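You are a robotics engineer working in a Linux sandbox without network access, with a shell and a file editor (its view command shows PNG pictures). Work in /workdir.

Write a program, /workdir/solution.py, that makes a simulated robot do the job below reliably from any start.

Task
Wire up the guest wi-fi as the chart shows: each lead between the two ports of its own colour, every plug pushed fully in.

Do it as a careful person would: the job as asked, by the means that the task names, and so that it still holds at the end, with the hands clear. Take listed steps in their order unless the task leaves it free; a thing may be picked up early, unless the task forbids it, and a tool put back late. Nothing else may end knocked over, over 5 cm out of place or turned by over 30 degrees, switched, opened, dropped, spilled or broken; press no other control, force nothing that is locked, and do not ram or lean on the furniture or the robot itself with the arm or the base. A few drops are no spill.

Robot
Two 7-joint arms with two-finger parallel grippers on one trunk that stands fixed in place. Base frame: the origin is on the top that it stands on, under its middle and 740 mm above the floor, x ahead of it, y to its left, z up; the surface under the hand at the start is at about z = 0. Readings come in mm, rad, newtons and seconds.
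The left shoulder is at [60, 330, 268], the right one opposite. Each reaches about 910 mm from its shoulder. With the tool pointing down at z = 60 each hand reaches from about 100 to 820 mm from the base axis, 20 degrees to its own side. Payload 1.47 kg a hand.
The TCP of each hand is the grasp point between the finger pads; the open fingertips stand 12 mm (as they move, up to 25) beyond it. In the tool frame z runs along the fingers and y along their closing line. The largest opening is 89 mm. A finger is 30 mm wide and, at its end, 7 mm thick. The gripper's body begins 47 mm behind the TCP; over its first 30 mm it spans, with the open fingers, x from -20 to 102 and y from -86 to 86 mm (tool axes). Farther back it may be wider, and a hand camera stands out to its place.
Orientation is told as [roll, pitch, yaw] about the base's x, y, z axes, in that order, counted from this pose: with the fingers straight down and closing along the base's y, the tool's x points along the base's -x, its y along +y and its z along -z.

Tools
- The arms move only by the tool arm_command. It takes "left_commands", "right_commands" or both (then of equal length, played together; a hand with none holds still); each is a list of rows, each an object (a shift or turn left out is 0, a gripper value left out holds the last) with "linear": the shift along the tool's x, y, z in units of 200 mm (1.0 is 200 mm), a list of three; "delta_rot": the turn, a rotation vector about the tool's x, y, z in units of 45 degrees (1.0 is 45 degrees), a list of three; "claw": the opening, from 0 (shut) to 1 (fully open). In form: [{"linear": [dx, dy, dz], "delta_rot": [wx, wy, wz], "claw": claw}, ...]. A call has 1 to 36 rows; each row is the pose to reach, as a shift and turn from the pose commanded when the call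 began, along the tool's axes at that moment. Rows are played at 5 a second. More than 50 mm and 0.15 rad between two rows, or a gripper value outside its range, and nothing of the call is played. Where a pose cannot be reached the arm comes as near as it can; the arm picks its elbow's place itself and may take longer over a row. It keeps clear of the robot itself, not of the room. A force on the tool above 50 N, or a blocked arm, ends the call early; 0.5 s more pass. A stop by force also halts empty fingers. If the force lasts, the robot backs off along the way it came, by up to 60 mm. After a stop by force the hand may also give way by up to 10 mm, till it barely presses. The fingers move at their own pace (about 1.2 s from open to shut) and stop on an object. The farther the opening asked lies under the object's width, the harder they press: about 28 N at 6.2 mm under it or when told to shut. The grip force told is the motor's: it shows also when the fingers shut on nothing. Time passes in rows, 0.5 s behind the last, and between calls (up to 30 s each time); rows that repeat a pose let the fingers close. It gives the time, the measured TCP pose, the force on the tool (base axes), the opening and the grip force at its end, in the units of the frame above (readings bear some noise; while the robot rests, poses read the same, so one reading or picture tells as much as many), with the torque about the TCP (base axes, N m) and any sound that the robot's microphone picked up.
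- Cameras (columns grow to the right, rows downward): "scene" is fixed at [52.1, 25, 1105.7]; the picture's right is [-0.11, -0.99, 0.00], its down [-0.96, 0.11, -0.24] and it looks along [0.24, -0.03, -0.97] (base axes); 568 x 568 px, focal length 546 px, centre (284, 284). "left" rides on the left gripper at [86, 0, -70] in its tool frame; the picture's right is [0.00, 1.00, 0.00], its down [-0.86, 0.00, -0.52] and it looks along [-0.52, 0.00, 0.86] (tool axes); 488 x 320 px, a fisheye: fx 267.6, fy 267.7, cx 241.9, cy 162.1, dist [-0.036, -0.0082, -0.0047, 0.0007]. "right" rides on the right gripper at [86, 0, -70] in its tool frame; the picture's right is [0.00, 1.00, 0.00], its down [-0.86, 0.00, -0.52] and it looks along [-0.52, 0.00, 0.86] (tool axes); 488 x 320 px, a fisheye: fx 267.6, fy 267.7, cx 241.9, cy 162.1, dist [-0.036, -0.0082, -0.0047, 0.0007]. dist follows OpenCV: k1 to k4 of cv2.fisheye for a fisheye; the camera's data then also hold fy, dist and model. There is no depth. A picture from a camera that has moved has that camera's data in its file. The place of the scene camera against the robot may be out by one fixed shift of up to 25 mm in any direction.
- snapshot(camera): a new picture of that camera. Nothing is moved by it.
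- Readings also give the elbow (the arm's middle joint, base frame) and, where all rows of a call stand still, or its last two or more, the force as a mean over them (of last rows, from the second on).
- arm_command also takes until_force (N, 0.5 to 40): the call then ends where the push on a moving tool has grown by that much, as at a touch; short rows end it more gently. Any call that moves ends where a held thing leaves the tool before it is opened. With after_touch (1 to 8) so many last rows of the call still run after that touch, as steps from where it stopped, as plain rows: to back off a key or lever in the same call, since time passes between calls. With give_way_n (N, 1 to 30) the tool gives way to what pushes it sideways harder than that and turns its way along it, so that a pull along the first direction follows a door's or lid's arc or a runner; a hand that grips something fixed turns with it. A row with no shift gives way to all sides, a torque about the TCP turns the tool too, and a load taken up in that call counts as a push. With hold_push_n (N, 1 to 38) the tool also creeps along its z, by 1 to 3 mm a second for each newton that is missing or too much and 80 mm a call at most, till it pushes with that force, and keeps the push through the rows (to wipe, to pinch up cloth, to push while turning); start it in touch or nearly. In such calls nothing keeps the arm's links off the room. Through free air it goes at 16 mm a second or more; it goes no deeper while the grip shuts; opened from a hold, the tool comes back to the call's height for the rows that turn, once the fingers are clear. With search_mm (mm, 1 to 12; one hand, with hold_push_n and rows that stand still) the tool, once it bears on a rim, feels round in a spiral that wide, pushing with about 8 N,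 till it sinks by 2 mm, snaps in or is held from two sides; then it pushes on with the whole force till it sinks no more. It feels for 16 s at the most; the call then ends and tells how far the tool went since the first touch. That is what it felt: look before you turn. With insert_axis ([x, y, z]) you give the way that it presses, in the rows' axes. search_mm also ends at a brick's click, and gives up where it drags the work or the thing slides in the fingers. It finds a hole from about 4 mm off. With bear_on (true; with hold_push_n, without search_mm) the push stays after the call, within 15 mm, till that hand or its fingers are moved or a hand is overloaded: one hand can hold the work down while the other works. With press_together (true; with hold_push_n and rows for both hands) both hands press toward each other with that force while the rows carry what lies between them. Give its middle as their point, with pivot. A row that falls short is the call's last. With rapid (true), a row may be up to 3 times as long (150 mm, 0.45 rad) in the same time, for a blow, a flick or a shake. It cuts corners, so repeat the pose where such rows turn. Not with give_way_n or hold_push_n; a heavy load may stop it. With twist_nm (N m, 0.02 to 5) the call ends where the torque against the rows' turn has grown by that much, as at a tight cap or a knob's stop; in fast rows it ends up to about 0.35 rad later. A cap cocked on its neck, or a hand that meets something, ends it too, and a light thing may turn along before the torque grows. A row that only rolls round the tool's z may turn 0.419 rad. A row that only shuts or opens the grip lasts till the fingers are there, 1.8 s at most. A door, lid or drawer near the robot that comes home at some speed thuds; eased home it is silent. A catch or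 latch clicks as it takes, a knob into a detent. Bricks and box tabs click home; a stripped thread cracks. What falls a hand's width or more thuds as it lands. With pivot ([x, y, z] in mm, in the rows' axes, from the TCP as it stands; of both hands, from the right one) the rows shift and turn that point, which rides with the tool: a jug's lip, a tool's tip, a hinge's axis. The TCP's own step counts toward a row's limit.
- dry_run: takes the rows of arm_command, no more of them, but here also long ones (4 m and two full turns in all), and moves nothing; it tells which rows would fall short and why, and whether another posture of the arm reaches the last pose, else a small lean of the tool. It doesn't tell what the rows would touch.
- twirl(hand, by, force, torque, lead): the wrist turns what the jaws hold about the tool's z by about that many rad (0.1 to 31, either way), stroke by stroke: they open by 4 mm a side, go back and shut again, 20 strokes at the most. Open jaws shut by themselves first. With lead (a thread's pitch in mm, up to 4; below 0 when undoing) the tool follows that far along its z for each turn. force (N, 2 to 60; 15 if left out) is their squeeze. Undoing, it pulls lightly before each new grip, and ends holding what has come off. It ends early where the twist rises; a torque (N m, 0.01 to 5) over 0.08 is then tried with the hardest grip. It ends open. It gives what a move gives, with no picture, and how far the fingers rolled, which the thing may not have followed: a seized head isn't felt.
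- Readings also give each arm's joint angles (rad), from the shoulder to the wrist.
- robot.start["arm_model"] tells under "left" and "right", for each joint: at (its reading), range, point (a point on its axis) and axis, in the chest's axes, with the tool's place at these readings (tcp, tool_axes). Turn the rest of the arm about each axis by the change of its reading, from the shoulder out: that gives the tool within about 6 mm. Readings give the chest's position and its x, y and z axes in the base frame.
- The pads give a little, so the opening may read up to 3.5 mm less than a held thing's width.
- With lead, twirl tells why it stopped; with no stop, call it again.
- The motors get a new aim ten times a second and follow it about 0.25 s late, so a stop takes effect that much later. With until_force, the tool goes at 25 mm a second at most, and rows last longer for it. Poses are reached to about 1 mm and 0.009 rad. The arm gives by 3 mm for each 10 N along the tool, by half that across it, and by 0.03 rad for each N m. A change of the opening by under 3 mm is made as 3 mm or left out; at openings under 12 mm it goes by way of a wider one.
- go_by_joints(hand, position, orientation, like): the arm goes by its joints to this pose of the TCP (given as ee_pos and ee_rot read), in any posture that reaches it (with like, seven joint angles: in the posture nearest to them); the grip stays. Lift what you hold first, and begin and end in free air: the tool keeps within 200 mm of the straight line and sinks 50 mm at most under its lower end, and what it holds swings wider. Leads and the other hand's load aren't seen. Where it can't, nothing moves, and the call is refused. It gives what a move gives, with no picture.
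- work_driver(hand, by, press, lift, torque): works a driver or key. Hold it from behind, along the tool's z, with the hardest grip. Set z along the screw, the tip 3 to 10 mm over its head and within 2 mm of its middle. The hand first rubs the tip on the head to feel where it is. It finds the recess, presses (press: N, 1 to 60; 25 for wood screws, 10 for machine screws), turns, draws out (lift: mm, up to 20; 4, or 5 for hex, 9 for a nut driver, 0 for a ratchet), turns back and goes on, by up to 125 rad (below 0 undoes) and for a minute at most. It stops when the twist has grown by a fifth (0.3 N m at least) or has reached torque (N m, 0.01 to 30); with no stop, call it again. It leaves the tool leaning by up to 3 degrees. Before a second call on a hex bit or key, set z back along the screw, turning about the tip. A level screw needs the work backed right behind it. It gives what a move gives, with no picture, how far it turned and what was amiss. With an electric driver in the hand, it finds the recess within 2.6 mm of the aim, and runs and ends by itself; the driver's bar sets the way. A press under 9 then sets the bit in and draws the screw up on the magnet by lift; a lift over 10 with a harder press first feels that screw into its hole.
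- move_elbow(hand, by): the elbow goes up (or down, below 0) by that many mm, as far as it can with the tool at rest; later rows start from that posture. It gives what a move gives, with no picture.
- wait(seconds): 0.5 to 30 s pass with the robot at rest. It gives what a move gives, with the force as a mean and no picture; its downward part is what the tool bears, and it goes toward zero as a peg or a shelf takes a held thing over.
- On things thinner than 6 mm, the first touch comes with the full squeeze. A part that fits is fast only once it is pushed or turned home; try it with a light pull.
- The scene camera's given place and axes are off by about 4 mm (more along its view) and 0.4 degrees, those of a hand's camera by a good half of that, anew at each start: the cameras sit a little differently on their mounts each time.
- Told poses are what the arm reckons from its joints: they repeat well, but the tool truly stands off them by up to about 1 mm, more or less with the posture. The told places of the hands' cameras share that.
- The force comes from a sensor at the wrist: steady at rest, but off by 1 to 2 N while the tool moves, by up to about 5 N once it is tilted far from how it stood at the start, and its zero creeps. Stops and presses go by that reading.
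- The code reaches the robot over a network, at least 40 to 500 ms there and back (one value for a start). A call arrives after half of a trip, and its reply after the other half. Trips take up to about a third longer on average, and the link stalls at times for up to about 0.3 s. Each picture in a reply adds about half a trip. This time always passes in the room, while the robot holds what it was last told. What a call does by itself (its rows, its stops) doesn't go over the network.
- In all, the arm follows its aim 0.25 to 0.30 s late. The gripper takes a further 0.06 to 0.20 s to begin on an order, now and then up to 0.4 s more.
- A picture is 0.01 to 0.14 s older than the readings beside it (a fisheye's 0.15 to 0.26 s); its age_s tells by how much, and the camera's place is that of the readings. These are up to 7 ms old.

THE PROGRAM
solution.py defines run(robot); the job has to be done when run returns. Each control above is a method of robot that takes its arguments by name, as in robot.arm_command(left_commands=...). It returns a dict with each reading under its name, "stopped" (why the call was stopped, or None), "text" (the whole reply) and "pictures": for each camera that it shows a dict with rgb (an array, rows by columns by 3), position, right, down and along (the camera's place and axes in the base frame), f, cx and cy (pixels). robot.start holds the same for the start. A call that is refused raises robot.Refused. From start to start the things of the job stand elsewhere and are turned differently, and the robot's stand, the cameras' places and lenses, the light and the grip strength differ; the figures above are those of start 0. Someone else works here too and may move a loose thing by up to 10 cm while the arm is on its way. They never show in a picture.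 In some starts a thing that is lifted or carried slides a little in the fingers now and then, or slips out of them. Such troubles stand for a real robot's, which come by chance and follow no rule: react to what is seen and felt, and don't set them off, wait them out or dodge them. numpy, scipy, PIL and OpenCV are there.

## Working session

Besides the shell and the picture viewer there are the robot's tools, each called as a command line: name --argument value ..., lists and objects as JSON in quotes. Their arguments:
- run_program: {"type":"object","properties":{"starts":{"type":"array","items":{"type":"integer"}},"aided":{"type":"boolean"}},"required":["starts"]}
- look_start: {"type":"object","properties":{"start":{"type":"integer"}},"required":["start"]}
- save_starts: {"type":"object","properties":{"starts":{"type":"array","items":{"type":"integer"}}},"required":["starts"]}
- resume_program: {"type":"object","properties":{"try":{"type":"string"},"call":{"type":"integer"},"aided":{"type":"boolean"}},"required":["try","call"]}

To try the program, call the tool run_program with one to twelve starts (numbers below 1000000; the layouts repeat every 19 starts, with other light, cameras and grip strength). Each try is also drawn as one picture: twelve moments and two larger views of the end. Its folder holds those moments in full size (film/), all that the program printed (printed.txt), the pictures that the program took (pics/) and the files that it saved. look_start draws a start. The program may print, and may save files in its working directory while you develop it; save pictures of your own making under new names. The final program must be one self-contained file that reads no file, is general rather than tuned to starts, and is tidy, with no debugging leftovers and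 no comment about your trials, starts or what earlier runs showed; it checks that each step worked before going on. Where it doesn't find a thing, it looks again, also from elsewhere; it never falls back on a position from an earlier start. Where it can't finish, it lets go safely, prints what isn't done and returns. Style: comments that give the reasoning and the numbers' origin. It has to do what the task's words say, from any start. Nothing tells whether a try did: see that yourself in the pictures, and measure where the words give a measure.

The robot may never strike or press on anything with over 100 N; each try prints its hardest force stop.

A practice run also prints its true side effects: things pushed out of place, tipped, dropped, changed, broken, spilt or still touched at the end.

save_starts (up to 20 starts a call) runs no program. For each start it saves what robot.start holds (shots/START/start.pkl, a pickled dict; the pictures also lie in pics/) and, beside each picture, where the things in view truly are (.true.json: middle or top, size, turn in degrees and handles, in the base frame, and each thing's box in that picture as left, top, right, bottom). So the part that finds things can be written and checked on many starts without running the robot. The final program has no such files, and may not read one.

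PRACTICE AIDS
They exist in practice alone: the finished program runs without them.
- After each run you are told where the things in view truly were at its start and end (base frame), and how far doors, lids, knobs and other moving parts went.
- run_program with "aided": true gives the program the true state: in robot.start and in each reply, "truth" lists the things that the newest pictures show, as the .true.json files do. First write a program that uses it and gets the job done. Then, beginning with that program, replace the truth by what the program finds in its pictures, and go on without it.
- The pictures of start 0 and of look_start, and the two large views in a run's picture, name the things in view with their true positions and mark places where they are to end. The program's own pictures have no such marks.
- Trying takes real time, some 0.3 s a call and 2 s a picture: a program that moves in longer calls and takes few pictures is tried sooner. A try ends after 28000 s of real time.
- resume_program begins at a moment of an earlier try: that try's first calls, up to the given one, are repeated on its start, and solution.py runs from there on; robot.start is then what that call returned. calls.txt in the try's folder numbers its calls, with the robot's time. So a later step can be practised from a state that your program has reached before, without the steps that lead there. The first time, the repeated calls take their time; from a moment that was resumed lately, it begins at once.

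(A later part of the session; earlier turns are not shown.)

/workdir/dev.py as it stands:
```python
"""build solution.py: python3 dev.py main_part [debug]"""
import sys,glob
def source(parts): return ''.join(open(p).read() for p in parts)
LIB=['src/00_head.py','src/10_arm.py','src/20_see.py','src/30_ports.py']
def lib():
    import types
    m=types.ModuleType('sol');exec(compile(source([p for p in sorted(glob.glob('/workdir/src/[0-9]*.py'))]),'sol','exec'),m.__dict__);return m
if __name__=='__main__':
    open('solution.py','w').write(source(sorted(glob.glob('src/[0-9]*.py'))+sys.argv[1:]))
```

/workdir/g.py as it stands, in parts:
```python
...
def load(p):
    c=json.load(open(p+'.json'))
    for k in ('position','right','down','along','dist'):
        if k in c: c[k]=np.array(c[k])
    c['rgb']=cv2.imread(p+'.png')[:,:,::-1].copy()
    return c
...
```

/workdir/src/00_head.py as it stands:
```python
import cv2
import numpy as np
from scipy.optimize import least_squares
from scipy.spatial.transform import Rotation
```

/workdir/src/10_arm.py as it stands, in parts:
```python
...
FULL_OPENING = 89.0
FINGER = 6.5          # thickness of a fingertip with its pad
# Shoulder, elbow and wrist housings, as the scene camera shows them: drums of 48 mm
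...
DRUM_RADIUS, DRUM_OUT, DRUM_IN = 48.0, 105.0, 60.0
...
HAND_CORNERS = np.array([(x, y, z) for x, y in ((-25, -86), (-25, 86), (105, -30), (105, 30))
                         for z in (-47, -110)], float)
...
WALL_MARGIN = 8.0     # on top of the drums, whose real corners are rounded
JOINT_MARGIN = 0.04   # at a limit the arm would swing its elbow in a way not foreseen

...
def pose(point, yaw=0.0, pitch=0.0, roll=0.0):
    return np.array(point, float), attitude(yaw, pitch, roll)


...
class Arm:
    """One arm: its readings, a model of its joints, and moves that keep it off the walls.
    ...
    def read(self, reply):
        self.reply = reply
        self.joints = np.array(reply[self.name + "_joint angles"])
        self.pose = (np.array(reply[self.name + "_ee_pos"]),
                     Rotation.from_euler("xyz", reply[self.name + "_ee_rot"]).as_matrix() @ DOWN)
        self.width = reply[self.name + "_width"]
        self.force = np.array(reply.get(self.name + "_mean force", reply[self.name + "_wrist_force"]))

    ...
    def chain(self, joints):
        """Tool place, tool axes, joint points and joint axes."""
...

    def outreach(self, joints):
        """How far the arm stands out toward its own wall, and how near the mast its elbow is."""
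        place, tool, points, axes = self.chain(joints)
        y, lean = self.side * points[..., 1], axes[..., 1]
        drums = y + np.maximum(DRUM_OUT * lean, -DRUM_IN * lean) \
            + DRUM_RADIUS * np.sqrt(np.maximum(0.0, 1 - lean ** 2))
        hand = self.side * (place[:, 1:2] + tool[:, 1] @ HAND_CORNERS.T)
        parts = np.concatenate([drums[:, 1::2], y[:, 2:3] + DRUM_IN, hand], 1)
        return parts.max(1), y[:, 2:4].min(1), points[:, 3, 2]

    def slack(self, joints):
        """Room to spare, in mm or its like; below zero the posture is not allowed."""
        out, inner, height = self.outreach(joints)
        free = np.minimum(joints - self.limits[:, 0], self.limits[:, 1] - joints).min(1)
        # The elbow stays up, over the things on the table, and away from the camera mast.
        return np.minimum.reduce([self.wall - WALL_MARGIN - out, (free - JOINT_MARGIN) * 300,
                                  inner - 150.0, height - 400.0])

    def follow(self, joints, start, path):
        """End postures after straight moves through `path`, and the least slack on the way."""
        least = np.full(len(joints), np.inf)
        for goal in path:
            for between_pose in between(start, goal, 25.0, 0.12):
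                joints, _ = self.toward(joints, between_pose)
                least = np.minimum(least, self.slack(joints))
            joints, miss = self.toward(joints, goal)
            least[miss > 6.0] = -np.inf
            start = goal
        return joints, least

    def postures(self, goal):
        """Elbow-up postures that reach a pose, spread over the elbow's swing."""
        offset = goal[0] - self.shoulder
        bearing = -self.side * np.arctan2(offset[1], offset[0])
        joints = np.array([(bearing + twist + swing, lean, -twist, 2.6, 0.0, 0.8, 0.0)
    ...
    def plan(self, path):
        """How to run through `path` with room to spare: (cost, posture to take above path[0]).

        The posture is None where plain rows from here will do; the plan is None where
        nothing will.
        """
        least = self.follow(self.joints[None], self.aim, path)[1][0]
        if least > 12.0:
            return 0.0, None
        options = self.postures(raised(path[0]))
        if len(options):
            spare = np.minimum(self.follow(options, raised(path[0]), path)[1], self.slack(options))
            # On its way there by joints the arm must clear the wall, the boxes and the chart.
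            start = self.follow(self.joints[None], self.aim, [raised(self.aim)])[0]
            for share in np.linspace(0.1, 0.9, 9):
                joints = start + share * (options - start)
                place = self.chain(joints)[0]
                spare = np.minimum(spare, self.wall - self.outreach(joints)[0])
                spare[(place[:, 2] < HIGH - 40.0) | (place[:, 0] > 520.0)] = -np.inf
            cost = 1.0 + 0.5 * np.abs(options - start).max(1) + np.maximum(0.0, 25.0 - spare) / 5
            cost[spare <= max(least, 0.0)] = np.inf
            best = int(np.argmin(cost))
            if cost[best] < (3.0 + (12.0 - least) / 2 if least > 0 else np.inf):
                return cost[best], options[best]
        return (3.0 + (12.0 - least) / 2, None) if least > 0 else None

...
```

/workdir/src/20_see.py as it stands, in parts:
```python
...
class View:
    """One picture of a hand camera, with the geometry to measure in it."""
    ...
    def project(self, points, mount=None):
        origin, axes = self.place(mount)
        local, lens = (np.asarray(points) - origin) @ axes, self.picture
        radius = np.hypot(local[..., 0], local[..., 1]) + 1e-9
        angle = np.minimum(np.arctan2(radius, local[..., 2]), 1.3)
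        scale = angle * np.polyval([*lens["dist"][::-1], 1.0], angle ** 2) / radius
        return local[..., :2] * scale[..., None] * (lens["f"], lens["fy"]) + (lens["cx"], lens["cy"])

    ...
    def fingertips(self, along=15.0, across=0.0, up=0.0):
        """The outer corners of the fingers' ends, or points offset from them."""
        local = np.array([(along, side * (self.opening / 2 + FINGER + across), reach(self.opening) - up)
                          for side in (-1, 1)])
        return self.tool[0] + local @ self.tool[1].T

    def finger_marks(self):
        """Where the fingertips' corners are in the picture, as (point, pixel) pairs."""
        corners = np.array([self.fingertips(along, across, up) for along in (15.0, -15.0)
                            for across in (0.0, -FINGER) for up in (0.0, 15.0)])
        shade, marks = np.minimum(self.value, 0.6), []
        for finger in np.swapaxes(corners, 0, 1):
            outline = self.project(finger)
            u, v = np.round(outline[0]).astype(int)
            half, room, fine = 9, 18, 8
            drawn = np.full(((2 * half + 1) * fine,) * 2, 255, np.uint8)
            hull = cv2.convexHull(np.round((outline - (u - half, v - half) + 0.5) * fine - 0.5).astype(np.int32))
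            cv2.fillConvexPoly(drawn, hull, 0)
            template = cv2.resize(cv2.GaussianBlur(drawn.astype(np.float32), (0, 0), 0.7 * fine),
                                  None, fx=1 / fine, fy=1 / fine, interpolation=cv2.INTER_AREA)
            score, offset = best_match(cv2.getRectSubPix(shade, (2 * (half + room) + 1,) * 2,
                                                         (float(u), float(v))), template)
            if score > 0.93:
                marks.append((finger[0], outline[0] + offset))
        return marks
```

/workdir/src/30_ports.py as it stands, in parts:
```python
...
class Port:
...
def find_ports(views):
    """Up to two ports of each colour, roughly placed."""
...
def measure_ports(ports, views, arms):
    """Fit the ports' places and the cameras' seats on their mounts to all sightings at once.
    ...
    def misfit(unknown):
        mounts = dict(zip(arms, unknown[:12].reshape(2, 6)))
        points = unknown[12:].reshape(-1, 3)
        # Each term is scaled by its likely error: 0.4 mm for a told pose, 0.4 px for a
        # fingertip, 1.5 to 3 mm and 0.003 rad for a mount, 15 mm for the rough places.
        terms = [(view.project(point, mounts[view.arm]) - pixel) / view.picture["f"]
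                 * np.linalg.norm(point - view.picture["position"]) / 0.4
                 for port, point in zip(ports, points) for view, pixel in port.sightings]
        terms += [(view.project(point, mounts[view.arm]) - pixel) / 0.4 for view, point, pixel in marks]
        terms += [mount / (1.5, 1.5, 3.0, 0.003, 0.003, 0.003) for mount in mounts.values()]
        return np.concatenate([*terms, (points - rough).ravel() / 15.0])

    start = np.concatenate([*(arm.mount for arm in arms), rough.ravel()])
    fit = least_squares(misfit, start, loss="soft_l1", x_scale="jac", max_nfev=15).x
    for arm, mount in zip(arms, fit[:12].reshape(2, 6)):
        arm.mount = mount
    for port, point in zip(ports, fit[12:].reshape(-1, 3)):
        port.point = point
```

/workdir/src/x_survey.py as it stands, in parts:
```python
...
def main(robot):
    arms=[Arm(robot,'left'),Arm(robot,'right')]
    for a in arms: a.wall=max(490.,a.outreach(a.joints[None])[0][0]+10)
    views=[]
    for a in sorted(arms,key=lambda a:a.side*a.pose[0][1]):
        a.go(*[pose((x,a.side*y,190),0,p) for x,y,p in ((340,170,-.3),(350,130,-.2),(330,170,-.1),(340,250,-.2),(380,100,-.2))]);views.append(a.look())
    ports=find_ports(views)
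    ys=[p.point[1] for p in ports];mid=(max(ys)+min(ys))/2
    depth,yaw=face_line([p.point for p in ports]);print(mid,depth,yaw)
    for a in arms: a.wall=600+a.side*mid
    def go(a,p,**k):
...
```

```bash
cd /workdir; cat > t_a5.py <<'E'
import dev,pickle,numpy as np,types,glob,sys
S=dev.lib()
np.set_printoptions(precision=2,suppress=True,linewidth=220)
rows=[]
def feat(a,q):
    pl,tool,pts,ax=[x[0] for x in a.chain(q[None])]
    n=ax[1]*a.side # outward
    cam=pl+tool@[90,0,-80]
    def loc(p):
        d=p-a.shoulder;return np.array([d@n,np.linalg.norm(d-(d@n)*n)]).round()
    return loc(cam),loc(pts[5]),loc(pts[6])
for f in sorted(sum([glob.glob(f'runs/{p}/log.pkl') for p in sys.argv[1:]],[])):
    L=pickle.load(open(f,'rb'));r=types.SimpleNamespace(start=L[0][2]);A={h:S.Arm(r,h) for h in('left','right')}
    for k,(n,kw,o) in enumerate(L[1:],1):
        if n=='snapshot':continue
        for h,a in A.items():
            q0,p0=a.joints,a.pose;a.read(o)
            if h+'_commands' in kw and len(kw[h+'_commands'])<15:
                q=a.follow(q0[None],p0,[a.pose])[0][0]
                e=np.abs(q-a.joints).max()
                rows.append((e,f[5:-8],k,h,a.pose[0].round(),q,a.joints,*feat(a,q),'|',*feat(a,a.joints)))
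for r in sorted(rows,key=lambda r:-r[0])[:5]: print('%.3f'%r[0],*r[1:])
print('nearest cam')
for r in sorted(rows,key=lambda r:r[7][1])[:12]: print('%.3f'%r[0],*r[1:])
print('nearest wrist')
for r in sorted(rows,key=lambda r:r[8][1])[:16]: print('%.3f'%r[0],*r[1:])
E
python3 t_a5.py '007*' '008*'
```

```text
0.392 008_start14 15 left [364. 243. 115.] [-0.36 -0.8   0.99  3.01  1.25  0.5   2.44] [-0.06 -0.62  0.63  3.06  0.86  0.26  2.7 ] [-128.  196.] [-147.  103.] [-155.  200.] | [-75. 222.] [-94. 134.] [-88. 238.]
0.386 008_start2 71 right [ 219. -224.  170.] [ 0.03 -1.21  0.51  2.95  0.48  1.38 -2.78] [ 0.41 -1.09  0.17  2.97  0.15  1.26 -2.46] [-126.   77.] [-95. 173.] [-102.  170.] | [-88. 118.] [-31. 187.] [-33. 195.]
0.277 008_start3 44 left [210. 192. 170.] [ 0.13 -1.15  0.56  2.92  0.52  1.35 -2.81] [ 0.41 -1.05  0.32  2.94  0.29  1.24 -2.59] [-136.   81.] [-108.  175.] [-117.  175.] | [-109.  114.] [-62. 189.] [-67. 199.]
0.077 008_start4 49 left [274. 257.  95.] [ 0.18 -0.71  0.2   3.05  0.18  0.81 -2.9 ] [ 0.24 -0.71  0.13  3.05  0.11  0.8  -2.85] [-54. 164.] [-33. 164.] [-35. 224.] | [-46. 167.] [-20. 166.] [-22. 226.]
0.072 008_start4 21 right [369. -50. 113.] [ 0.02 -0.16  0.79  2.64 -0.63  0.37 -1.76] [ 0.09 -0.15  0.72  2.63 -0.67  0.38 -1.73] [-276.  233.] [-203.  203.] [-276.  250.] | [-262.  250.] [-189.  218.] [-258.  269.]
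nearest cam
0.056 008_start2 34 left [339. 472. 200.] [ 0.88 -0.76 -1.07  2.37 -0.64  1.52 -2.97] [ 0.92 -0.81 -1.09  2.36 -0.67  1.56 -2.92] [253.  41.] [304. 196.] [333. 121.] | [254.  34.] [309. 192.] [337. 109.]
0.060 008_start3 47 right [ 339. -473.  199.] [ 0.87 -0.75 -1.07  2.37 -0.63  1.51 -2.98] [ 0.92 -0.81 -1.09  2.36 -0.67  1.55 -2.94] [254.  41.] [305. 196.] [334. 121.] | [255.  34.] [309. 192.] [338. 110.]
0.037 008_start17 53 right [ 340. -466.  200.] [ 0.9  -0.76 -1.07  2.37 -0.63  1.53 -2.95] [ 0.93 -0.8  -1.08  2.36 -0.65  1.55 -2.92] [251.  42.] [305. 196.] [333. 120.] | [252.  38.] [308. 194.] [336. 113.]
0.062 008_start13 48 right [ 339. -468.  200.] [ 0.87 -0.75 -1.06  2.37 -0.62  1.52 -2.97] [ 0.92 -0.81 -1.08  2.36 -0.66  1.56 -2.92] [251.  44.] [302. 198.] [331. 124.] | [252.  37.] [307. 194.] [336. 112.]
0.069 007_start11 39 left [320. 468. 200.] [ 0.79 -0.79 -1.    2.42 -0.63  1.53 -2.97] [ 0.85 -0.86 -1.03  2.42 -0.67  1.58 -2.92] [234.  49.] [283. 201.] [308. 135.] | [236.  39.] [289. 195.] [314. 120.]
0.068 007_start1 55 right [ 320. -468.  201.] [ 0.79 -0.79 -0.99  2.43 -0.63  1.53 -2.97] [ 0.85 -0.86 -1.02  2.42 -0.67  1.58 -2.92] [233.  50.] [282. 202.] [307. 136.] | [235.  40.] [289. 196.] [314. 121.]
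0.009 008_start4 56 right [ 340. -420.  200.] [ 0.87 -0.7  -0.97  2.42 -0.53  1.47 -2.9 ] [ 0.86 -0.69 -0.96  2.42 -0.52  1.46 -2.91] [221.  75.] [277. 210.] [301. 156.] | [221.  77.] [275. 211.] [300. 159.]
0.386 008_start2 71 right [ 219. -224.  170.] [ 0.03 -1.21  0.51  2.95  0.48  1.38 -2.78] [ 0.41 -1.09  0.17  2.97  0.15  1.26 -2.46] [-126.   77.] [-95. 173.] [-102.  170.] | [-88. 118.] [-31. 187.] [-33. 195.]
0.277 008_start3 44 left [210. 192. 170.] [ 0.13 -1.15  0.56  2.92  0.52  1.35 -2.81] [ 0.41 -1.05  0.32  2.94  0.29  1.24 -2.59] [-136.   81.] [-108.  175.] [-117.  175.] | [-109.  114.] [-62. 189.] [-67. 199.]
0.008 008_start2 44 left [264. 236. 170.] [ 1.13 -1.08 -0.63  2.87 -0.58  1.31 -2.74] [ 1.12 -1.08 -0.63  2.87 -0.57  1.3  -2.74] [95. 98.] [130. 178.] [143. 180.] | [94. 98.] [129. 178.] [142. 180.]
0.021 008_start9 71 right [ 264. -302.  169.] [-0.31 -1.07  0.42  2.93  0.39  1.27 -2.86] [-0.29 -1.06  0.4   2.93  0.37  1.26 -2.85] [-106.   99.] [-81. 185.] [-89. 193.] | [-104.  102.] [-78. 186.] [-84. 195.]
0.004 008_start2 54 left [307. 532. 171.] [ 0.26 -0.71 -0.87  2.62 -0.6   1.11  2.37] [ 0.26 -0.71 -0.88  2.62 -0.6   1.11  2.37] [286. 104.] [223. 191.] [256. 195.] | [287. 103.] [224. 190.] [257. 194.]
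nearest wrist
0.017 008_start3 27 right [ 368. -312.  114.] [ 0.62 -0.8  -0.97  3.04 -1.21  0.44 -2.57] [ 0.61 -0.79 -0.95  3.05 -1.2   0.43 -2.58] [117. 198.] [134. 101.] [137. 203.] | [114. 200.] [132. 103.] [134. 204.]
0.004 008_start2 13 left [368. 311. 114.] [ 0.62 -0.81 -0.96  3.04 -1.2   0.46 -2.58] [ 0.62 -0.81 -0.95  3.05 -1.19  0.46 -2.58] [116. 197.] [133. 102.] [137. 202.] | [115. 197.] [132. 102.] [136. 203.]
0.008 008_start3 29 right [ 388. -441.  114.] [ 0.7  -0.72 -1.16  2.74 -0.91  0.74 -2.85] [ 0.71 -0.72 -1.17  2.74 -0.92  0.75 -2.85] [230. 137.] [236. 102.] [278. 155.] | [230. 136.] [237. 102.] [279. 154.]
0.392 008_start14 15 left [364. 243. 115.] [-0.36 -0.8   0.99  3.01  1.25  0.5   2.44] [-0.06 -0.62  0.63  3.06  0.86  0.26  2.7 ] [-128.  196.] [-147.  103.] [-155.  200.] | [-75. 222.] [-94. 134.] [-88. 238.]
0.011 008_start2 15 left [387. 439. 115.] [ 0.7  -0.73 -1.15  2.75 -0.93  0.76 -2.84] [ 0.7  -0.72 -1.15  2.75 -0.92  0.75 -2.84] [228. 136.] [234. 104.] [275. 157.] | [227. 137.] [233. 105.] [274. 158.]
0.005 007_start11 16 left [367. 308. 115.] [ 0.61 -0.8  -0.93  3.05 -1.18  0.45 -2.57] [ 0.61 -0.81 -0.93  3.05 -1.18  0.45 -2.57] [112. 199.] [130. 105.] [132. 205.] | [112. 198.] [130. 105.] [133. 205.]
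0.019 008_start13 28 right [ 370. -306.  115.] [ 0.64 -0.79 -0.94  3.04 -1.19  0.45 -2.55] [ 0.62 -0.78 -0.93  3.04 -1.18  0.43 -2.56] [117. 199.] [135. 105.] [138. 205.] | [115. 200.] [133. 107.] [135. 207.]
0.008 008_start17 31 right [ 368. -303.  115.] [ 0.66 -0.81 -0.94  3.04 -1.21  0.47 -2.52] [ 0.65 -0.8  -0.94  3.04 -1.21  0.46 -2.52] [115. 198.] [134. 105.] [138. 203.] | [114. 198.] [133. 105.] [136. 204.]
0.007 008_start17 33 right [ 388. -427.  115.] [ 0.73 -0.73 -1.14  2.75 -0.93  0.76 -2.8 ] [ 0.73 -0.74 -1.15  2.75 -0.94  0.77 -2.8 ] [222. 138.] [231. 105.] [271. 158.] | [223. 137.] [232. 104.] [272. 157.]
0.004 007_start1 31 right [ 370. -308.  116.] [ 0.62 -0.79 -0.93  3.04 -1.18  0.44 -2.57] [ 0.62 -0.79 -0.93  3.04 -1.18  0.44 -2.58] [115. 199.] [132. 106.] [135. 206.] | [115. 199.] [132. 107.] [135. 206.]
0.009 007_start11 18 left [388. 435. 115.] [ 0.7  -0.72 -1.14  2.75 -0.91  0.75 -2.84] [ 0.69 -0.71 -1.13  2.75 -0.9   0.74 -2.84] [224. 139.] [231. 107.] [272. 160.] | [223. 139.] [230. 108.] [271. 162.]
0.006 008_start13 30 right [ 390. -433.  115.] [ 0.72 -0.7  -1.14  2.74 -0.89  0.74 -2.84] [ 0.72 -0.71 -1.15  2.74 -0.9   0.75 -2.83] [227. 138.] [234. 107.] [276. 160.] | [227. 137.] [235. 106.] [277. 158.]
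0.008 007_start1 33 right [ 390. -435.  117.] [ 0.7  -0.72 -1.14  2.75 -0.91  0.74 -2.84] [ 0.69 -0.71 -1.13  2.75 -0.9   0.73 -2.85] [226. 139.] [231. 108.] [272. 161.] | [225. 140.] [231. 109.] [272. 163.]
0.004 008_start3 59 right [ 352. -358.   94.] [ 0.93 -0.73 -1.11  2.78 -0.84  0.93 -2.68] [ 0.93 -0.72 -1.11  2.78 -0.83  0.93 -2.68] [182. 133.] [221. 109.] [251. 153.] | [182. 134.] [220. 109.] [250. 154.]
0.010 007_start11 51 left [276. 409.  95.] [ 0.43 -0.97 -0.94  2.97 -0.86  1.08 -2.79] [ 0.43 -0.96 -0.93  2.97 -0.85  1.07 -2.8 ] [119. 126.] [150. 115.] [162. 165.] | [118. 126.] [150. 116.] [161. 166.]
0.006 008_start14 21 left [309. 250.  95.] [-0.59 -0.83  1.01  2.87  0.84  1.    2.83] [-0.59 -0.82  1.01  2.87  0.83  0.99  2.83] [-155.  127.] [-186.  117.] [-206.  165.] | [-155.  128.] [-185.  118.] [-205.  166.]
```

```bash
cd /workdir; python3 - <<'E'
s=open('src/10_arm.py').read()
i=s.index("    def outreach(self");j=s.index("    def follow(self")
s=s[:i]+'''    def outreach(self, joints):
        """How far the arm stands out toward its own wall."""
        place, tool, points, axes = self.chain(joints)
        y, lean = self.side * points[..., 1], axes[..., 1]
        drums = y + np.maximum(DRUM_OUT * lean, -DRUM_IN * lean) \\
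            + DRUM_RADIUS * np.sqrt(np.maximum(0.0, 1 - lean ** 2))
        hand = self.side * (place[:, 1:2] + tool[:, 1] @ HAND_CORNERS.T)
        return np.concatenate([drums[:, 1::2], y[:, 2:3] + DRUM_IN, hand], 1).max(1)

    def self_clearance(self, joints):
        """Room between hand or wrist and the arm's own shoulder and column.

        Without it the controller swings the elbow aside on its own, perhaps into the wall.
        """
        place, tool, points, axes = self.chain(joints)
        hand = place[:, None] + HAND_CORNERS @ np.swapaxes(tool, 1, 2)
        wrist = points[:, 5:6] + self.side * axes[:, 5:6] * np.array([[-DRUM_IN], [20.0], [DRUM_OUT]])
        offsets = np.concatenate([hand, wrist], 1) - self.shoulder
        along = np.clip((offsets * axes[:, 1:2]).sum(2, keepdims=True), -DRUM_OUT, DRUM_OUT)
        drum = np.linalg.norm(offsets - along * axes[:, 1:2], axis=2)
        column = np.linalg.norm(np.maximum(offsets, (-np.inf, -np.inf, 0.0)), axis=2)
        needed = [88.0] * len(HAND_CORNERS) + [120.0] * 3
        return (np.minimum(drum, column) - needed).min(1)

    def slack(self, joints):
        """Room to spare, in mm or its like; below zero the posture is not allowed."""
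        elbow = self.chain(joints)[2][:, 2:4]
        free = np.minimum(joints - self.limits[:, 0], self.limits[:, 1] - joints) - JOINT_MARGINS
        # The elbow stays up, over the things on the table, and away from the camera mast.
        return np.minimum.reduce([self.wall - WALL_MARGIN - self.outreach(joints), free.min(1) * 300,
                                  self.self_clearance(joints), (self.side * elbow[..., 1]).min(1) - 150.0,
                                  elbow[:, 1, 2] - 400.0])

'''+s[j:]
s=s.replace("self.outreach(joints)[0])","self.outreach(joints))")
s=s.replace("JOINT_MARGIN = 0.04   # at a limit the arm would swing its elbow in a way not foreseen","""# Near a joint's limit the controller swings the elbow to get away from it; only the
# elbow joint itself, which that would not relieve, may be used almost to its end.
JOINT_MARGINS = np.array([0.2, 0.2, 0.2, 0.05, 0.2, 0.2, 0.2])""")
open('src/10_arm.py','w').write(s)
E
sed -i 's/a.outreach(a.joints\[None\])\[0\]\[0\]/a.outreach(a.joints[None])[0]/' src/x_survey.py
cat > rp.py <<'E'
import dev,pickle,numpy as np,types,glob
S=dev.lib()
np.set_printoptions(precision=2,suppress=True,linewidth=200)
def replay(f):
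    L=pickle.load(open(f,'rb'));r=types.SimpleNamespace(start=L[0][2]);A={h:S.Arm(r,h) for h in('left','right')}
    V=[]
    for k,(n,kw,o) in enumerate(L[1:],1):
        if n=='snapshot':
            if kw['camera'] in A:
                v=S.View(o['pictures'][kw['camera']],A[kw['camera']]);v.truth=o.get('truth');v.k=k;V.append(v)
        else:
            for a in A.values(): a.read(o)
    return list(A.values()),V,L
def logs(*p): return sorted(sum([glob.glob(f'/workdir/runs/{q}/log.pkl') for q in p],[]))
E
cat > t_f.py <<'E'
from rp import *
from scipy.optimize import least_squares
D=[]
for f in logs('007*','008*'):
    arms,V,L=replay(f)
    if len(V)<5: continue
    sv=[v for v in V if v.opening>80 and v.tool[0][2]<195]
    ports=S.find_ports(sv[:2]);S.measure_ports(ports,sv,arms)
    marks=[]
    for v in V:
        for p,px in v.finger_marks():
            loc=(p-v.tool[0])@v.tool[1];marks.append((v,loc,px))
    D.append((f,arms,ports,marks,V))
    print(f[14:-8],len(ports),len(marks),np.mean([p.point for p in ports],0))
    for a in arms:
      for big in (1,0):
        for s in (-1,1):
            r=np.array([px-v.project(v.tool[0]+v.tool[1]@loc) for v,loc,px in marks if v.arm is a and (v.opening>80)==big and np.sign(loc[1])==s])
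            if len(r): print('   ',a.name[0],big,s,len(r),r.mean(0),r.std(0),end='')
      print()
    print('   port resid px',np.std([v.project(p.point)-px for p in ports for v,px in p.sightings],0))
E
python3 t_f.py
```

```text
007_start1 10 41 [ 415.91 -105.99   48.28]
    l 1 -1 2 [-0.49 -0.25] [0.19 0.08]    l 1 1 6 [-0.04  0.07] [0.39 0.55]    l 0 -1 6 [-0.32 -1.33] [0.4 0.3]    l 0 1 6 [ 0.19 -1.28] [0.26 0.28]
    r 1 -1 3 [-0.07 -0.3 ] [0.19 0.67]    r 1 1 2 [1.74 0.31] [0.34 0.33]    r 0 -1 8 [ 0.83 -0.18] [0.52 0.45]    r 0 1 8 [1.3 0. ] [0.56 0.42]
   port resid px [0.39 0.37]
007_start11 10 37 [413.75  92.96  49.37]
    l 1 -1 2 [-5.67 -0.05] [0.45 1.05]    l 1 1 4 [-0.1  -0.13] [0.37 0.25]    l 0 -1 8 [-4.53 -0.91] [0.49 0.75]    l 0 1 8 [-2.34 -1.14] [0.35 0.76]
    r 1 -1 4 [ 0.17 -0.32] [0.53 0.34]    r 1 1 1 [ 2.2  -0.06] [0. 0.]    r 0 -1 5 [-0.25 -0.65] [0.5  0.43]    r 0 1 5 [ 1.61 -0.9 ] [0.73 0.38]
   port resid px [0.71 0.34]
008_start0 10 37 [415.69  -5.89  47.93]
    l 1 -1 5 [0.17 0.47] [0.23 0.68]    l 1 1 7 [ 0.36 -0.07] [0.39 0.5 ]    l 0 -1 4 [-0.34 -0.05] [0.39 0.4 ]    l 0 1 4 [ 0.04 -0.4 ] [0.42 0.34]
    r 1 -1 5 [-0.07 -0.34] [0.19 0.54]    r 1 1 1 [ 3.07 -0.07] [0. 0.]    r 0 -1 5 [ 0.93 -1.27] [0.09 0.37]    r 0 1 6 [ 2.87 -0.95] [0.28 0.38]
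   port resid px [0.43 0.36]
008_start13 10 38 [ 415.39 -106.28   47.88]
    l 1 -1 4 [-0.5   0.45] [0.59 0.91]    l 1 1 8 [ 0.08 -0.14] [0.5  0.64]    l 0 -1 3 [-0.36  0.02] [0.4  0.15]    l 0 1 3 [ 0.09 -0.08] [0.36 0.13]
    r 1 -1 5 [ 0.14 -0.36] [0.27 0.47]    r 1 1 3 [ 0.42 -0.01] [0.31 0.15]    r 0 -1 6 [ 0.43 -0.7 ] [0.33 0.73]    r 0 1 6 [ 1.44 -1.18] [0.36 0.67]
   port resid px [0.34 0.44]
008_start14 10 36 [415.45  -6.03  47.5 ]
    l 1 -1 4 [-0.55  0.5 ] [0.43 0.62]    l 1 1 6 [-0.09  0.01] [0.44 0.28]    l 0 -1 5 [-0.86 -0.13] [0.28 0.6 ]    l 0 1 5 [-0.44 -0.41] [0.42 0.75]
    r 1 -1 3 [-0.41 -0.81] [0.2  0.47]    r 1 1 3 [ 1.29 -0.2 ] [0.24 0.39]    r 0 -1 5 [ 0.13 -1.65] [0.33 0.46]    r 0 1 5 [ 1.42 -1.28] [0.47 0.44]
   port resid px [0.27 0.36]
008_start17 10 39 [ 414.3  -105.83   49.6 ]
    l 1 -1 4 [-1.09 -0.33] [0.3  0.25]    l 1 1 8 [ 0.39 -0.08] [0.4  0.24]    l 0 -1 4 [-0.99 -0.8 ] [0.39 0.37]    l 0 1 4 [ 0.48 -0.77] [0.42 0.4 ]
    r 1 -1 5 [-0.39  0.16] [0.49 0.56]    r 1 1 4 [3.74 0.56] [0.18 0.37]    r 0 -1 5 [ 0.89 -1.25] [0.16 0.56]    r 0 1 5 [ 2.36 -0.96] [0.41 0.59]
   port resid px [0.79 0.32]
008_start2 10 39 [415.94  93.65  47.86]
    l 1 -1 4 [-0.63  0.41] [0.54 0.55]    l 1 1 7 [-0.08 -0.12] [0.57 0.46]    l 0 -1 5 [ 0.01 -0.3 ] [0.74 0.63]    l 0 1 6 [ 0.36 -0.59] [0.44 0.5 ]
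    r 1 -1 7 [-0.32 -0.18] [0.64 0.39]    r 1 1 4 [3.82 1.47] [6.98 2.21]    r 0 -1 3 [-0.42 -0.8 ] [0.59 0.44]    r 0 1 3 [ 0.41 -0.47] [0.53 0.38]
   port resid px [0.35 0.38]
008_start3 10 39 [ 414.37 -106.09   49.03]
    l 1 -1 4 [-1.25  0.99] [0.56 0.94]    l 1 1 8 [0.23 0.35] [0.54 0.63]    l 0 -1 2 [-0.51 -0.69] [0.62 0.82]    l 0 1 2 [ 0.56 -1.11] [0.73 1.08]
    r 1 -1 6 [-0.57 -0.39] [0.57 0.35]    r 1 1 3 [0.48 0.14] [0.21 0.3 ]    r 0 -1 7 [-0.52 -1.14] [0.44 0.19]    r 0 1 7 [ 0.49 -1.19] [0.37 0.35]
   port resid px [0.68 0.36]
008_start4 9 37 [415.58 -49.3   47.36]
    l 1 -1 3 [-1.61 -0.72] [0.96 0.27]    l 1 1 7 [-0.13 -0.23] [0.42 0.42]    l 0 -1 6 [-1.27 -1.51] [0.57 0.4 ]    l 0 1 5 [-0.36 -1.8 ] [0.82 0.43]
    r 1 -1 6 [0.01 0.11] [0.68 0.2 ]    r 1 1 3 [0.54 0.65] [0.23 0.42]    r 0 -1 4 [-0.11 -1.27] [0.17 0.33]    r 0 1 3 [ 0.65 -1.14] [0.26 0.33]
   port resid px [0.27 0.58]
008_start9 10 36 [412.33  -5.47  49.48]
    l 1 -1 5 [-2.7  -0.58] [0.3  0.51]    l 1 1 6 [0.4  0.26] [0.34 0.51]    l 0 -1 5 [-2.27 -1.06] [0.39 0.26]    l 0 1 5 [-0.65 -0.93] [0.24 0.29]
    r 1 -1 4 [-0.06  0.87] [0.23 0.25]    r 1 1 2 [4.75 0.6 ] [0.35 0.69]    r 0 -1 4 [ 1.97 -0.72] [0.27 0.66]    r 0 1 5 [ 4.65 -0.53] [0.43 0.69]
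   port resid px [0.72 0.35]
```

```bash
cd /workdir; cat > t_f2.py <<'E'
from rp import *
from scipy.optimize import least_squares
import os
D=[]
for f in logs('007*','008*'):
    arms,V,L=replay(f)
    if len(V)<5: continue
    sv=[v for v in V if v.opening>80 and v.tool[0][2]<195]
    ports=S.find_ports(sv[:2]);S.measure_ports(ports,sv,arms);S.measure_ports(ports,sv,arms)
    marks=[(v,(p-v.tool[0])@v.tool[1],px) for v in V for p,px in v.finger_marks()]
    print(f[14:-8],[(sv[k].picture['f'],sv[k].picture['cx'],sv[k].picture['cy']) for k in (0,1)])
    for mode in ('nofinger','nofinger+f'):
        def mis(u,out=False):
            M=dict(zip(arms,u[:12].reshape(2,6)));F=dict(zip(arms,u[12:14]));P=u[14:].reshape(-1,3)
            def pr(v,p):
                c=np.array([v.picture['cx'],v.picture['cy']]);return (v.project(p,M[v.arm])-c)*(1+F[v.arm])+c
            t=[(pr(v,p)-px)/.35 for q,p in zip(ports,P) for v,px in q.sightings]
            if out: return np.std(t,0)*.35,[[np.median([(px-pr(v,v.tool[0]+v.tool[1]@loc)) for v,loc,px in marks if v.arm is a and np.sign(loc[1])==s and v.opening>80],0) for s in(-1,1)] for a in arms]
            t+=[m/(1.5,1.5,3,.003,.003,.003) for m in M.values()]+[u[12:14]/(.02 if '+f' in mode else 1e-5)]
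            return np.concatenate(t)
        u=least_squares(mis,np.concatenate([np.zeros(14),np.ravel([p.point for p in ports])]),x_scale='jac').x
        r,fm=mis(u,True);P=u[14:].reshape(-1,3)
        print('  ',mode,r,'t',u[:3],u[6:9],'f%',u[12:14]*100,'P',P.mean(0),P.std(0),'fing',np.ravel(fm).round(1))
E
python3 t_f2.py
```

```text
007_start1 [(267.6, 241.9, 162.1), (267.6, 241.9, 162.1)]
   nofinger [0.21 0.11] t [-1.25  1.24  0.47] [-0.02 -1.08 -2.  ] f% [ 0. -0.] P [ 414.71 -105.28   50.02] [  0.4  236.     0.51] fing [-2.4  1.1  3.3  1.9 -0.3  2.6  4.7  2.4]
   nofinger+f [0.21 0.11] t [-1.25  1.21  0.21] [ 0.05 -1.1  -1.46] f% [ 0.1  -0.23] P [ 414.66 -105.29   50.02] [  0.39 236.     0.5 ] fing [-2.5  1.   3.5  1.9 -0.   2.5  4.5  2.2]
007_start11 [(267.6, 241.9, 162.1), (267.6, 241.9, 162.1)]
   nofinger [0.18 0.11] t [0.96 2.4  2.81] [0.25 0.13 3.69] f% [ 0. -0.] P [414.53  93.    49.48] [  0.3  236.4    0.36] fing [-4.2  2.4  2.3  2.1 -5.  -0.2  1.2  1.1]
   nofinger+f [0.13 0.1 ] t [0.75 2.16 0.77] [ 0.34 -0.04  5.43] f% [ 0.94 -0.73] P [414.45  92.85  49.27] [  0.32 236.37   0.29] fing [-5.6  2.1  2.7  1.9 -4.3 -1.   0.3  0.4]
008_start0 [(267.6, 241.9, 162.1), (267.6, 241.9, 162.1)]
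   nofinger [0.21 0.19] t [ 0.97 -0.88 -2.56] [-1.24 -1.68 -1.97] f% [-0. -0.] P [414.32  -5.41  49.48] [  0.4  236.52   0.17] fing [-1.   2.7  4.5  2.2 -1.6  0.3  5.   0.5]
   nofinger+f [0.21 0.19] t [ 0.95 -0.89 -2.08] [-1.21 -1.69 -1.48] f% [-0.23 -0.22] P [414.25  -5.38  49.52] [  0.41 236.52   0.17] fing [-0.8  2.6  4.3  2.1 -1.4  0.2  4.9  0.4]
008_start13 [(267.6, 241.9, 162.1), (267.6, 241.9, 162.1)]
   nofinger [0.16 0.23] t [ 0.86 -0.17 -2.19] [ 0.09  1.   -5.02] f% [ 0. -0.] P [ 414.18 -107.15   49.66] [  0.37 236.37   0.47] fing [-3.1  2.7  2.1  2.9 -4.8  0.5 -0.2  1.4]
   nofinger+f [0.17 0.23] t [ 0.82 -0.22 -2.3 ] [ 0.14  0.99 -4.27] f% [ 0.01 -0.32] P [ 414.08 -107.19   49.69] [  0.38 236.37   0.46] fing [-3.2  2.7  2.2  2.9 -4.6  0.3 -0.5  1.3]
008_start14 [(267.6, 241.9, 162.1), (267.6, 241.9, 162.1)]
   nofinger [0.11 0.15] t [-1.16  0.11 -0.79] [1.55 3.12 2.58] f% [ 0. -0.] P [414.11  -5.28  48.54] [  0.34 236.03   0.13] fing [-1.6  0.4  3.4 -0.1 -0.2  0.6  4.4  0.7]
   nofinger+f [0.11 0.15] t [-1.16  0.12 -0.95] [1.56 3.13 2.6 ] f% [ 0.07 -0.  ] P [414.13  -5.27  48.54] [  0.34 236.03   0.13] fing [-1.7  0.4  3.5 -0.1 -0.1  0.6  4.4  0.7]
008_start17 [(267.6, 241.9, 162.1), (267.6, 241.9, 162.1)]
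   nofinger [0.13 0.11] t [ 0.11  0.97 -5.44] [-0.02  1.3  -2.67] f% [-0. -0.] P [ 414.77 -106.25   49.74] [  0.16 236.25   0.27] fing [-2.8  0.   1.3  0.1 -1.1  2.3  3.6  1.7]
   nofinger+f [0.14 0.11] t [ 0.07  0.9  -4.87] [-0.01  1.23 -2.61] f% [-0.23 -0.03] P [ 414.68 -106.26   49.71] [  0.15 236.23   0.25] fing [-2.6 -0.2  1.1 -0.1 -1.1  2.1  3.6  1.5]
008_start2 [(267.6, 241.9, 162.1), (267.6, 241.9, 162.1)]
   nofinger [0.13 0.11] t [1.4  1.9  3.09] [ 0.02 -0.96 -0.46] f% [-0.  0.] P [414.25  93.49  49.33] [  0.2  236.36   0.17] fing [-3.1  0.7  2.7  0.5 -3.4  1.   2.   1. ]
   nofinger+f [0.12 0.11] t [1.4  1.89 3.51] [-0.05 -0.99 -1.05] f% [-0.18  0.25] P [414.25  93.49  49.31] [  0.22 236.36   0.18] fing [-2.9  0.6  2.5  0.4 -3.7  1.   2.2  1.1]
008_start3 [(267.6, 241.9, 162.1), (267.6, 241.9, 162.1)]
   nofinger [0.35 0.25] t [ 1.79  0.63 -3.75] [3.81 1.02 2.11] f% [-0.  0.] P [ 415.   -104.44   50.48] [  0.45 236.26   0.46] fing [-0.4  4.8  4.9  4.3  0.4  3.1  4.4  3.7]
   nofinger+f [0.34 0.25] t [ 1.73  0.69 -3.1 ] [3.74 1.05 1.56] f% [-0.29  0.22] P [ 415.02 -104.44   50.52] [  0.42 236.27   0.45] fing [-0.2  4.9  4.7  4.3  0.1  3.2  4.6  3.9]
008_start4 [(267.6, 241.9, 162.1), (267.6, 241.9, 162.1)]
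   nofinger [0.22 0.3 ] t [-0.18  1.13  0.3 ] [ 1.97 -3.13  2.25] f% [ 0. -0.] P [414.45 -47.9   49.2 ] [  0.18 208.76   0.18] fing [-0.7  0.4  4.6  0.6  0.8  3.1  5.8  2.8]
   nofinger+f [0.21 0.3 ] t [-0.14  1.06 -0.27] [ 2.08 -3.17  2.97] f% [ 0.26 -0.28] P [414.41 -47.87  49.14] [  0.25 208.73   0.24] fing [-0.9  0.3  4.9  0.5  1.3  2.8  5.6  2.5]
008_start9 [(267.6, 241.9, 162.1), (267.6, 241.9, 162.1)]
   nofinger [0.13 0.17] t [ 1.42 -0.16 -3.01] [-0.18 -1.28  0.37] f% [0. 0.] P [413.21  -4.72  48.27] [  0.76 235.     0.51] fing [-2.9 -2.2  0.7 -1.3  2.7 -0.3  6.1  0.1]
   nofinger+f [0.13 0.17] t [ 1.41 -0.12 -3.34] [-0.17 -1.23  0.28] f% [0.14 0.04] P [413.27  -4.72  48.29] [  0.75 235.01   0.52] fing [-3.  -2.   0.8 -1.2  2.7 -0.2  6.1  0.2]
```

```bash
cd /workdir; python3 - <<'E'
s=open('src/10_arm.py').read()
s=s.replace("FINGER = 6.5          # thickness of a fingertip with its pad","FINGER = 7.0          # thickness of a fingertip")
open('src/10_arm.py','w').write(s)
s=open('src/20_see.py').read()
s=s.replace('''        corners = np.array([self.fingertips(along, across, up) for along in (15.0, -15.0)
                            for across in (0.0, -FINGER) for up in (0.0, 15.0)])''','''        # Measured in the hand cameras, the outline ends 0.55 mm farther out and 0.9 mm
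        # higher than the finger's nominal size says, as the pad stops short of the tip.
        corners = np.array([self.fingertips(along, across, up) for along in (15.0, -15.0)
                            for across in (0.55, -FINGER) for up in (0.9, 15.0)])''')
open('src/20_see.py','w').write(s)
s=open('src/30_ports.py').read()
s=s.replace('''    start = np.concatenate([*(arm.mount for arm in arms), rough.ravel()])
    fit = least_squares(misfit, start, loss="soft_l1", x_scale="jac", max_nfev=15).x
''','''    # False matches are weighed down from round to round.
    fit, weights = np.concatenate([*(arm.mount for arm in arms), rough.ravel()]), 1.0
    for _ in range(4):
        fit = least_squares(lambda unknown: weights * misfit(unknown), fit, x_scale="jac", max_nfev=3).x
        weights = 1.0 / np.sqrt(1.0 + (misfit(fit) / 2.5) ** 4)
''')
s=s.replace("- pixel) / 0.4 for view, point, pixel in marks]","- pixel) / 0.8 for view, point, pixel in marks]").replace("0.4 px for a","0.8 px for a")
open('src/30_ports.py','w').write(s)
E
sed -i 's/^D=\[\]/D=[];import time/; s/    ports=S.find_ports(sv\[:2\]);S.measure_ports(ports,sv,arms)$/    t=time.time();ports=S.find_ports(sv[:2]);t1=time.time();S.measure_ports(ports,sv,arms);print(t1-t,time.time()-t1,np.std([p.point for p in ports],0))/' t_f.py; python3 t_f.py
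```

```text
0.886368989944458 0.745577335357666 [  0.28 236.25   0.34]
007_start1 10 41 [ 414.42 -106.11   49.75]
    l 1 -1 2 [-0.1 -0.8] [0.11 0.12]    l 1 1 6 [-0.06  0.08] [0.38 0.54]    l 0 -1 6 [ 1.23 -1.91] [0.29 0.32]    l 0 1 6 [-1.36 -1.7 ] [0.27 0.32]
    r 1 -1 3 [ 0.33 -0.11] [0.26 0.62]    r 1 1 2 [0.35 0.48] [0.38 0.35]    r 0 -1 8 [ 2.   -0.29] [0.47 0.48]    r 0 1 8 [-1.15 -0.23] [0.59 0.3 ]
   port resid px [0.28 0.14]
0.8905596733093262 0.7185556888580322 [  0.23 236.27   0.18]
007_start11 10 37 [414.57  93.63  49.41]
    l 1 -1 2 [0.02 0.6 ] [0.21 1.3 ]    l 1 1 4 [0.05 0.06] [0.43 0.13]    l 0 -1 8 [ 1.55 -0.56] [0.48 0.78]    l 0 1 8 [-1.76 -0.83] [0.42 0.8 ]
    r 1 -1 4 [-0.06 -0.5 ] [0.54 0.27]    r 1 1 1 [-0.09  0.25] [0. 0.]    r 0 -1 5 [ 0.43 -0.87] [0.46 0.43]    r 0 1 5 [-1.59 -1.05] [0.66 0.3 ]
   port resid px [0.23 0.21]
0.8711593151092529 0.7655029296875 [  0.32 236.49   0.21]
008_start0 10 39 [414.44  -6.14  49.41]
    l 1 -1 5 [0.27 0.61] [0.26 0.69]    l 1 1 7 [0.38 0.37] [0.49 0.51]    l 0 -1 4 [ 1.13 -0.12] [0.3  0.35]    l 0 1 4 [-1.5  -0.37] [0.36 0.35]
    r 1 -1 5 [-0.09 -0.35] [0.2  0.55]    r 1 1 3 [ 0.49 -0.04] [0.3  0.15]    r 0 -1 5 [ 1.56 -1.44] [0.19 0.42]    r 0 1 6 [-0.41 -1.06] [0.35 0.31]
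   port resid px [0.22 0.22]
0.891538143157959 0.7170062065124512 [  0.43 236.1    0.49]
008_start13 10 38 [ 414.01 -106.35   49.37]
    l 1 -1 4 [0.33 0.42] [0.68 0.85]    l 1 1 8 [0.15 0.17] [0.61 0.69]    l 0 -1 3 [ 1.63 -0.18] [0.39 0.19]    l 0 1 3 [-1.28 -0.21] [0.2  0.27]
    r 1 -1 5 [ 0.11 -0.47] [0.25 0.46]    r 1 1 3 [-0.5  -0.23] [0.32 0.16]    r 0 -1 6 [ 1.56 -1.13] [0.36 0.74]    r 0 1 6 [-0.7  -1.54] [0.37 0.65]
   port resid px [0.21 0.26]
0.9360935688018799 0.7323510646820068 [  0.44 236.21   0.14]
008_start14 10 36 [414.07  -6.15  48.91]
    l 1 -1 4 [-0.15  0.06] [0.52 0.44]    l 1 1 6 [-0.23 -0.07] [0.45 0.3 ]    l 0 -1 5 [ 0.84 -0.67] [0.36 0.6 ]    l 0 1 5 [-1.85 -0.8 ] [0.4  0.73]
    r 1 -1 3 [ 0.22 -0.41] [0.22 0.34]    r 1 1 3 [-0.23  0.09] [0.21 0.26]    r 0 -1 5 [ 1.54 -1.52] [0.31 0.45]    r 0 1 5 [-1.24 -1.35] [0.42 0.44]
   port resid px [0.16 0.2 ]
0.9124710559844971 0.671292781829834 [  1.25 236.37   0.78]
008_start17 10 39 [ 414.4  -106.13   49.97]
    l 1 -1 4 [-0.08 -0.05] [0.36 0.22]    l 1 1 8 [0.17 0.02] [0.38 0.22]    l 0 -1 4 [ 1.06 -0.96] [0.38 0.36]    l 0 1 4 [-0.76 -0.92] [0.45 0.39]
    r 1 -1 5 [0.03 0.34] [0.39 0.54]    r 1 1 4 [0.17 0.39] [0.04 0.36]    r 0 -1 5 [ 1.44 -1.25] [0.2  0.51]    r 0 1 5 [-1.62 -1.03] [0.35 0.61]
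   port resid px [0.12 0.16]
0.9574775695800781 0.7552103996276855 [  0.24 236.32   0.17]
008_start2 10 39 [414.35  93.63  49.51]
    l 1 -1 4 [-0.22  0.2 ] [0.38 0.56]    l 1 1 7 [-0.14 -0.06] [0.55 0.46]    l 0 -1 5 [ 1.9 -0.8] [0.69 0.62]    l 0 1 6 [-1.06 -0.98] [0.47 0.57]
    r 1 -1 7 [-0.22 -0.19] [0.67 0.39]    r 1 1 4 [3.5  1.39] [6.93 2.12]    r 0 -1 3 [ 1.05 -1.29] [0.58 0.44]    r 0 1 3 [-1.39 -0.95] [0.46 0.35]
   port resid px [0.14 0.12]
0.9305901527404785 0.7318398952484131 [  0.58 236.36   0.67]
008_start3 10 39 [ 413.95 -105.72   49.96]
    l 1 -1 4 [-0.31  0.77] [0.58 1.03]    l 1 1 8 [0.3  0.49] [0.38 0.66]    l 0 -1 2 [ 1.49 -0.97] [0.59 0.78]    l 0 1 2 [-0.56 -1.32] [0.72 1.16]
    r 1 -1 6 [-0.1 -0.2] [0.56 0.36]    r 1 1 3 [-0.41  0.49] [0.32 0.4 ]    r 0 -1 7 [ 0.9  -1.16] [0.41 0.15]    r 0 1 7 [-1.67 -1.24] [0.33 0.34]
   port resid px [0.43 0.25]
0.9036340713500977 0.6777102947235107 [  0.35 208.95   0.23]
008_start4 9 37 [414.44 -48.95  48.85]
    l 1 -1 3 [ 0.71 -0.69] [0.96 0.26]    l 1 1 7 [-0.05 -0.25] [0.41 0.43]    l 0 -1 6 [ 2.09 -1.72] [0.62 0.39]    l 0 1 5 [-0.92 -1.98] [0.83 0.41]
    r 1 -1 6 [0.43 0.09] [0.66 0.15]    r 1 1 3 [0.41 0.47] [0.28 0.32]    r 0 -1 4 [ 1.65 -1.48] [0.28 0.37]    r 0 1 3 [-0.94 -1.42] [0.24 0.31]
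   port resid px [0.26 0.35]
0.9053351879119873 0.7317354679107666 [  0.6  235.81   0.38]
008_start9 10 38 [413.34  -5.37  49.28]
    l 1 -1 5 [-0.2  -0.76] [0.32 0.51]    l 1 1 7 [0.03 0.06] [0.44 0.5 ]    l 0 -1 5 [ 0.82 -1.28] [0.39 0.27]    l 0 1 5 [-1.65 -1.07] [0.32 0.31]
    r 1 -1 4 [0.98 0.03] [0.24 0.27]    r 1 1 3 [5.73 2.06] [7.18 2.58]    r 0 -1 4 [ 2.5  -1.33] [0.25 0.6 ]    r 0 1 5 [ 0.13 -1.09] [0.52 0.62]
   port resid px [0.31 0.25]
```

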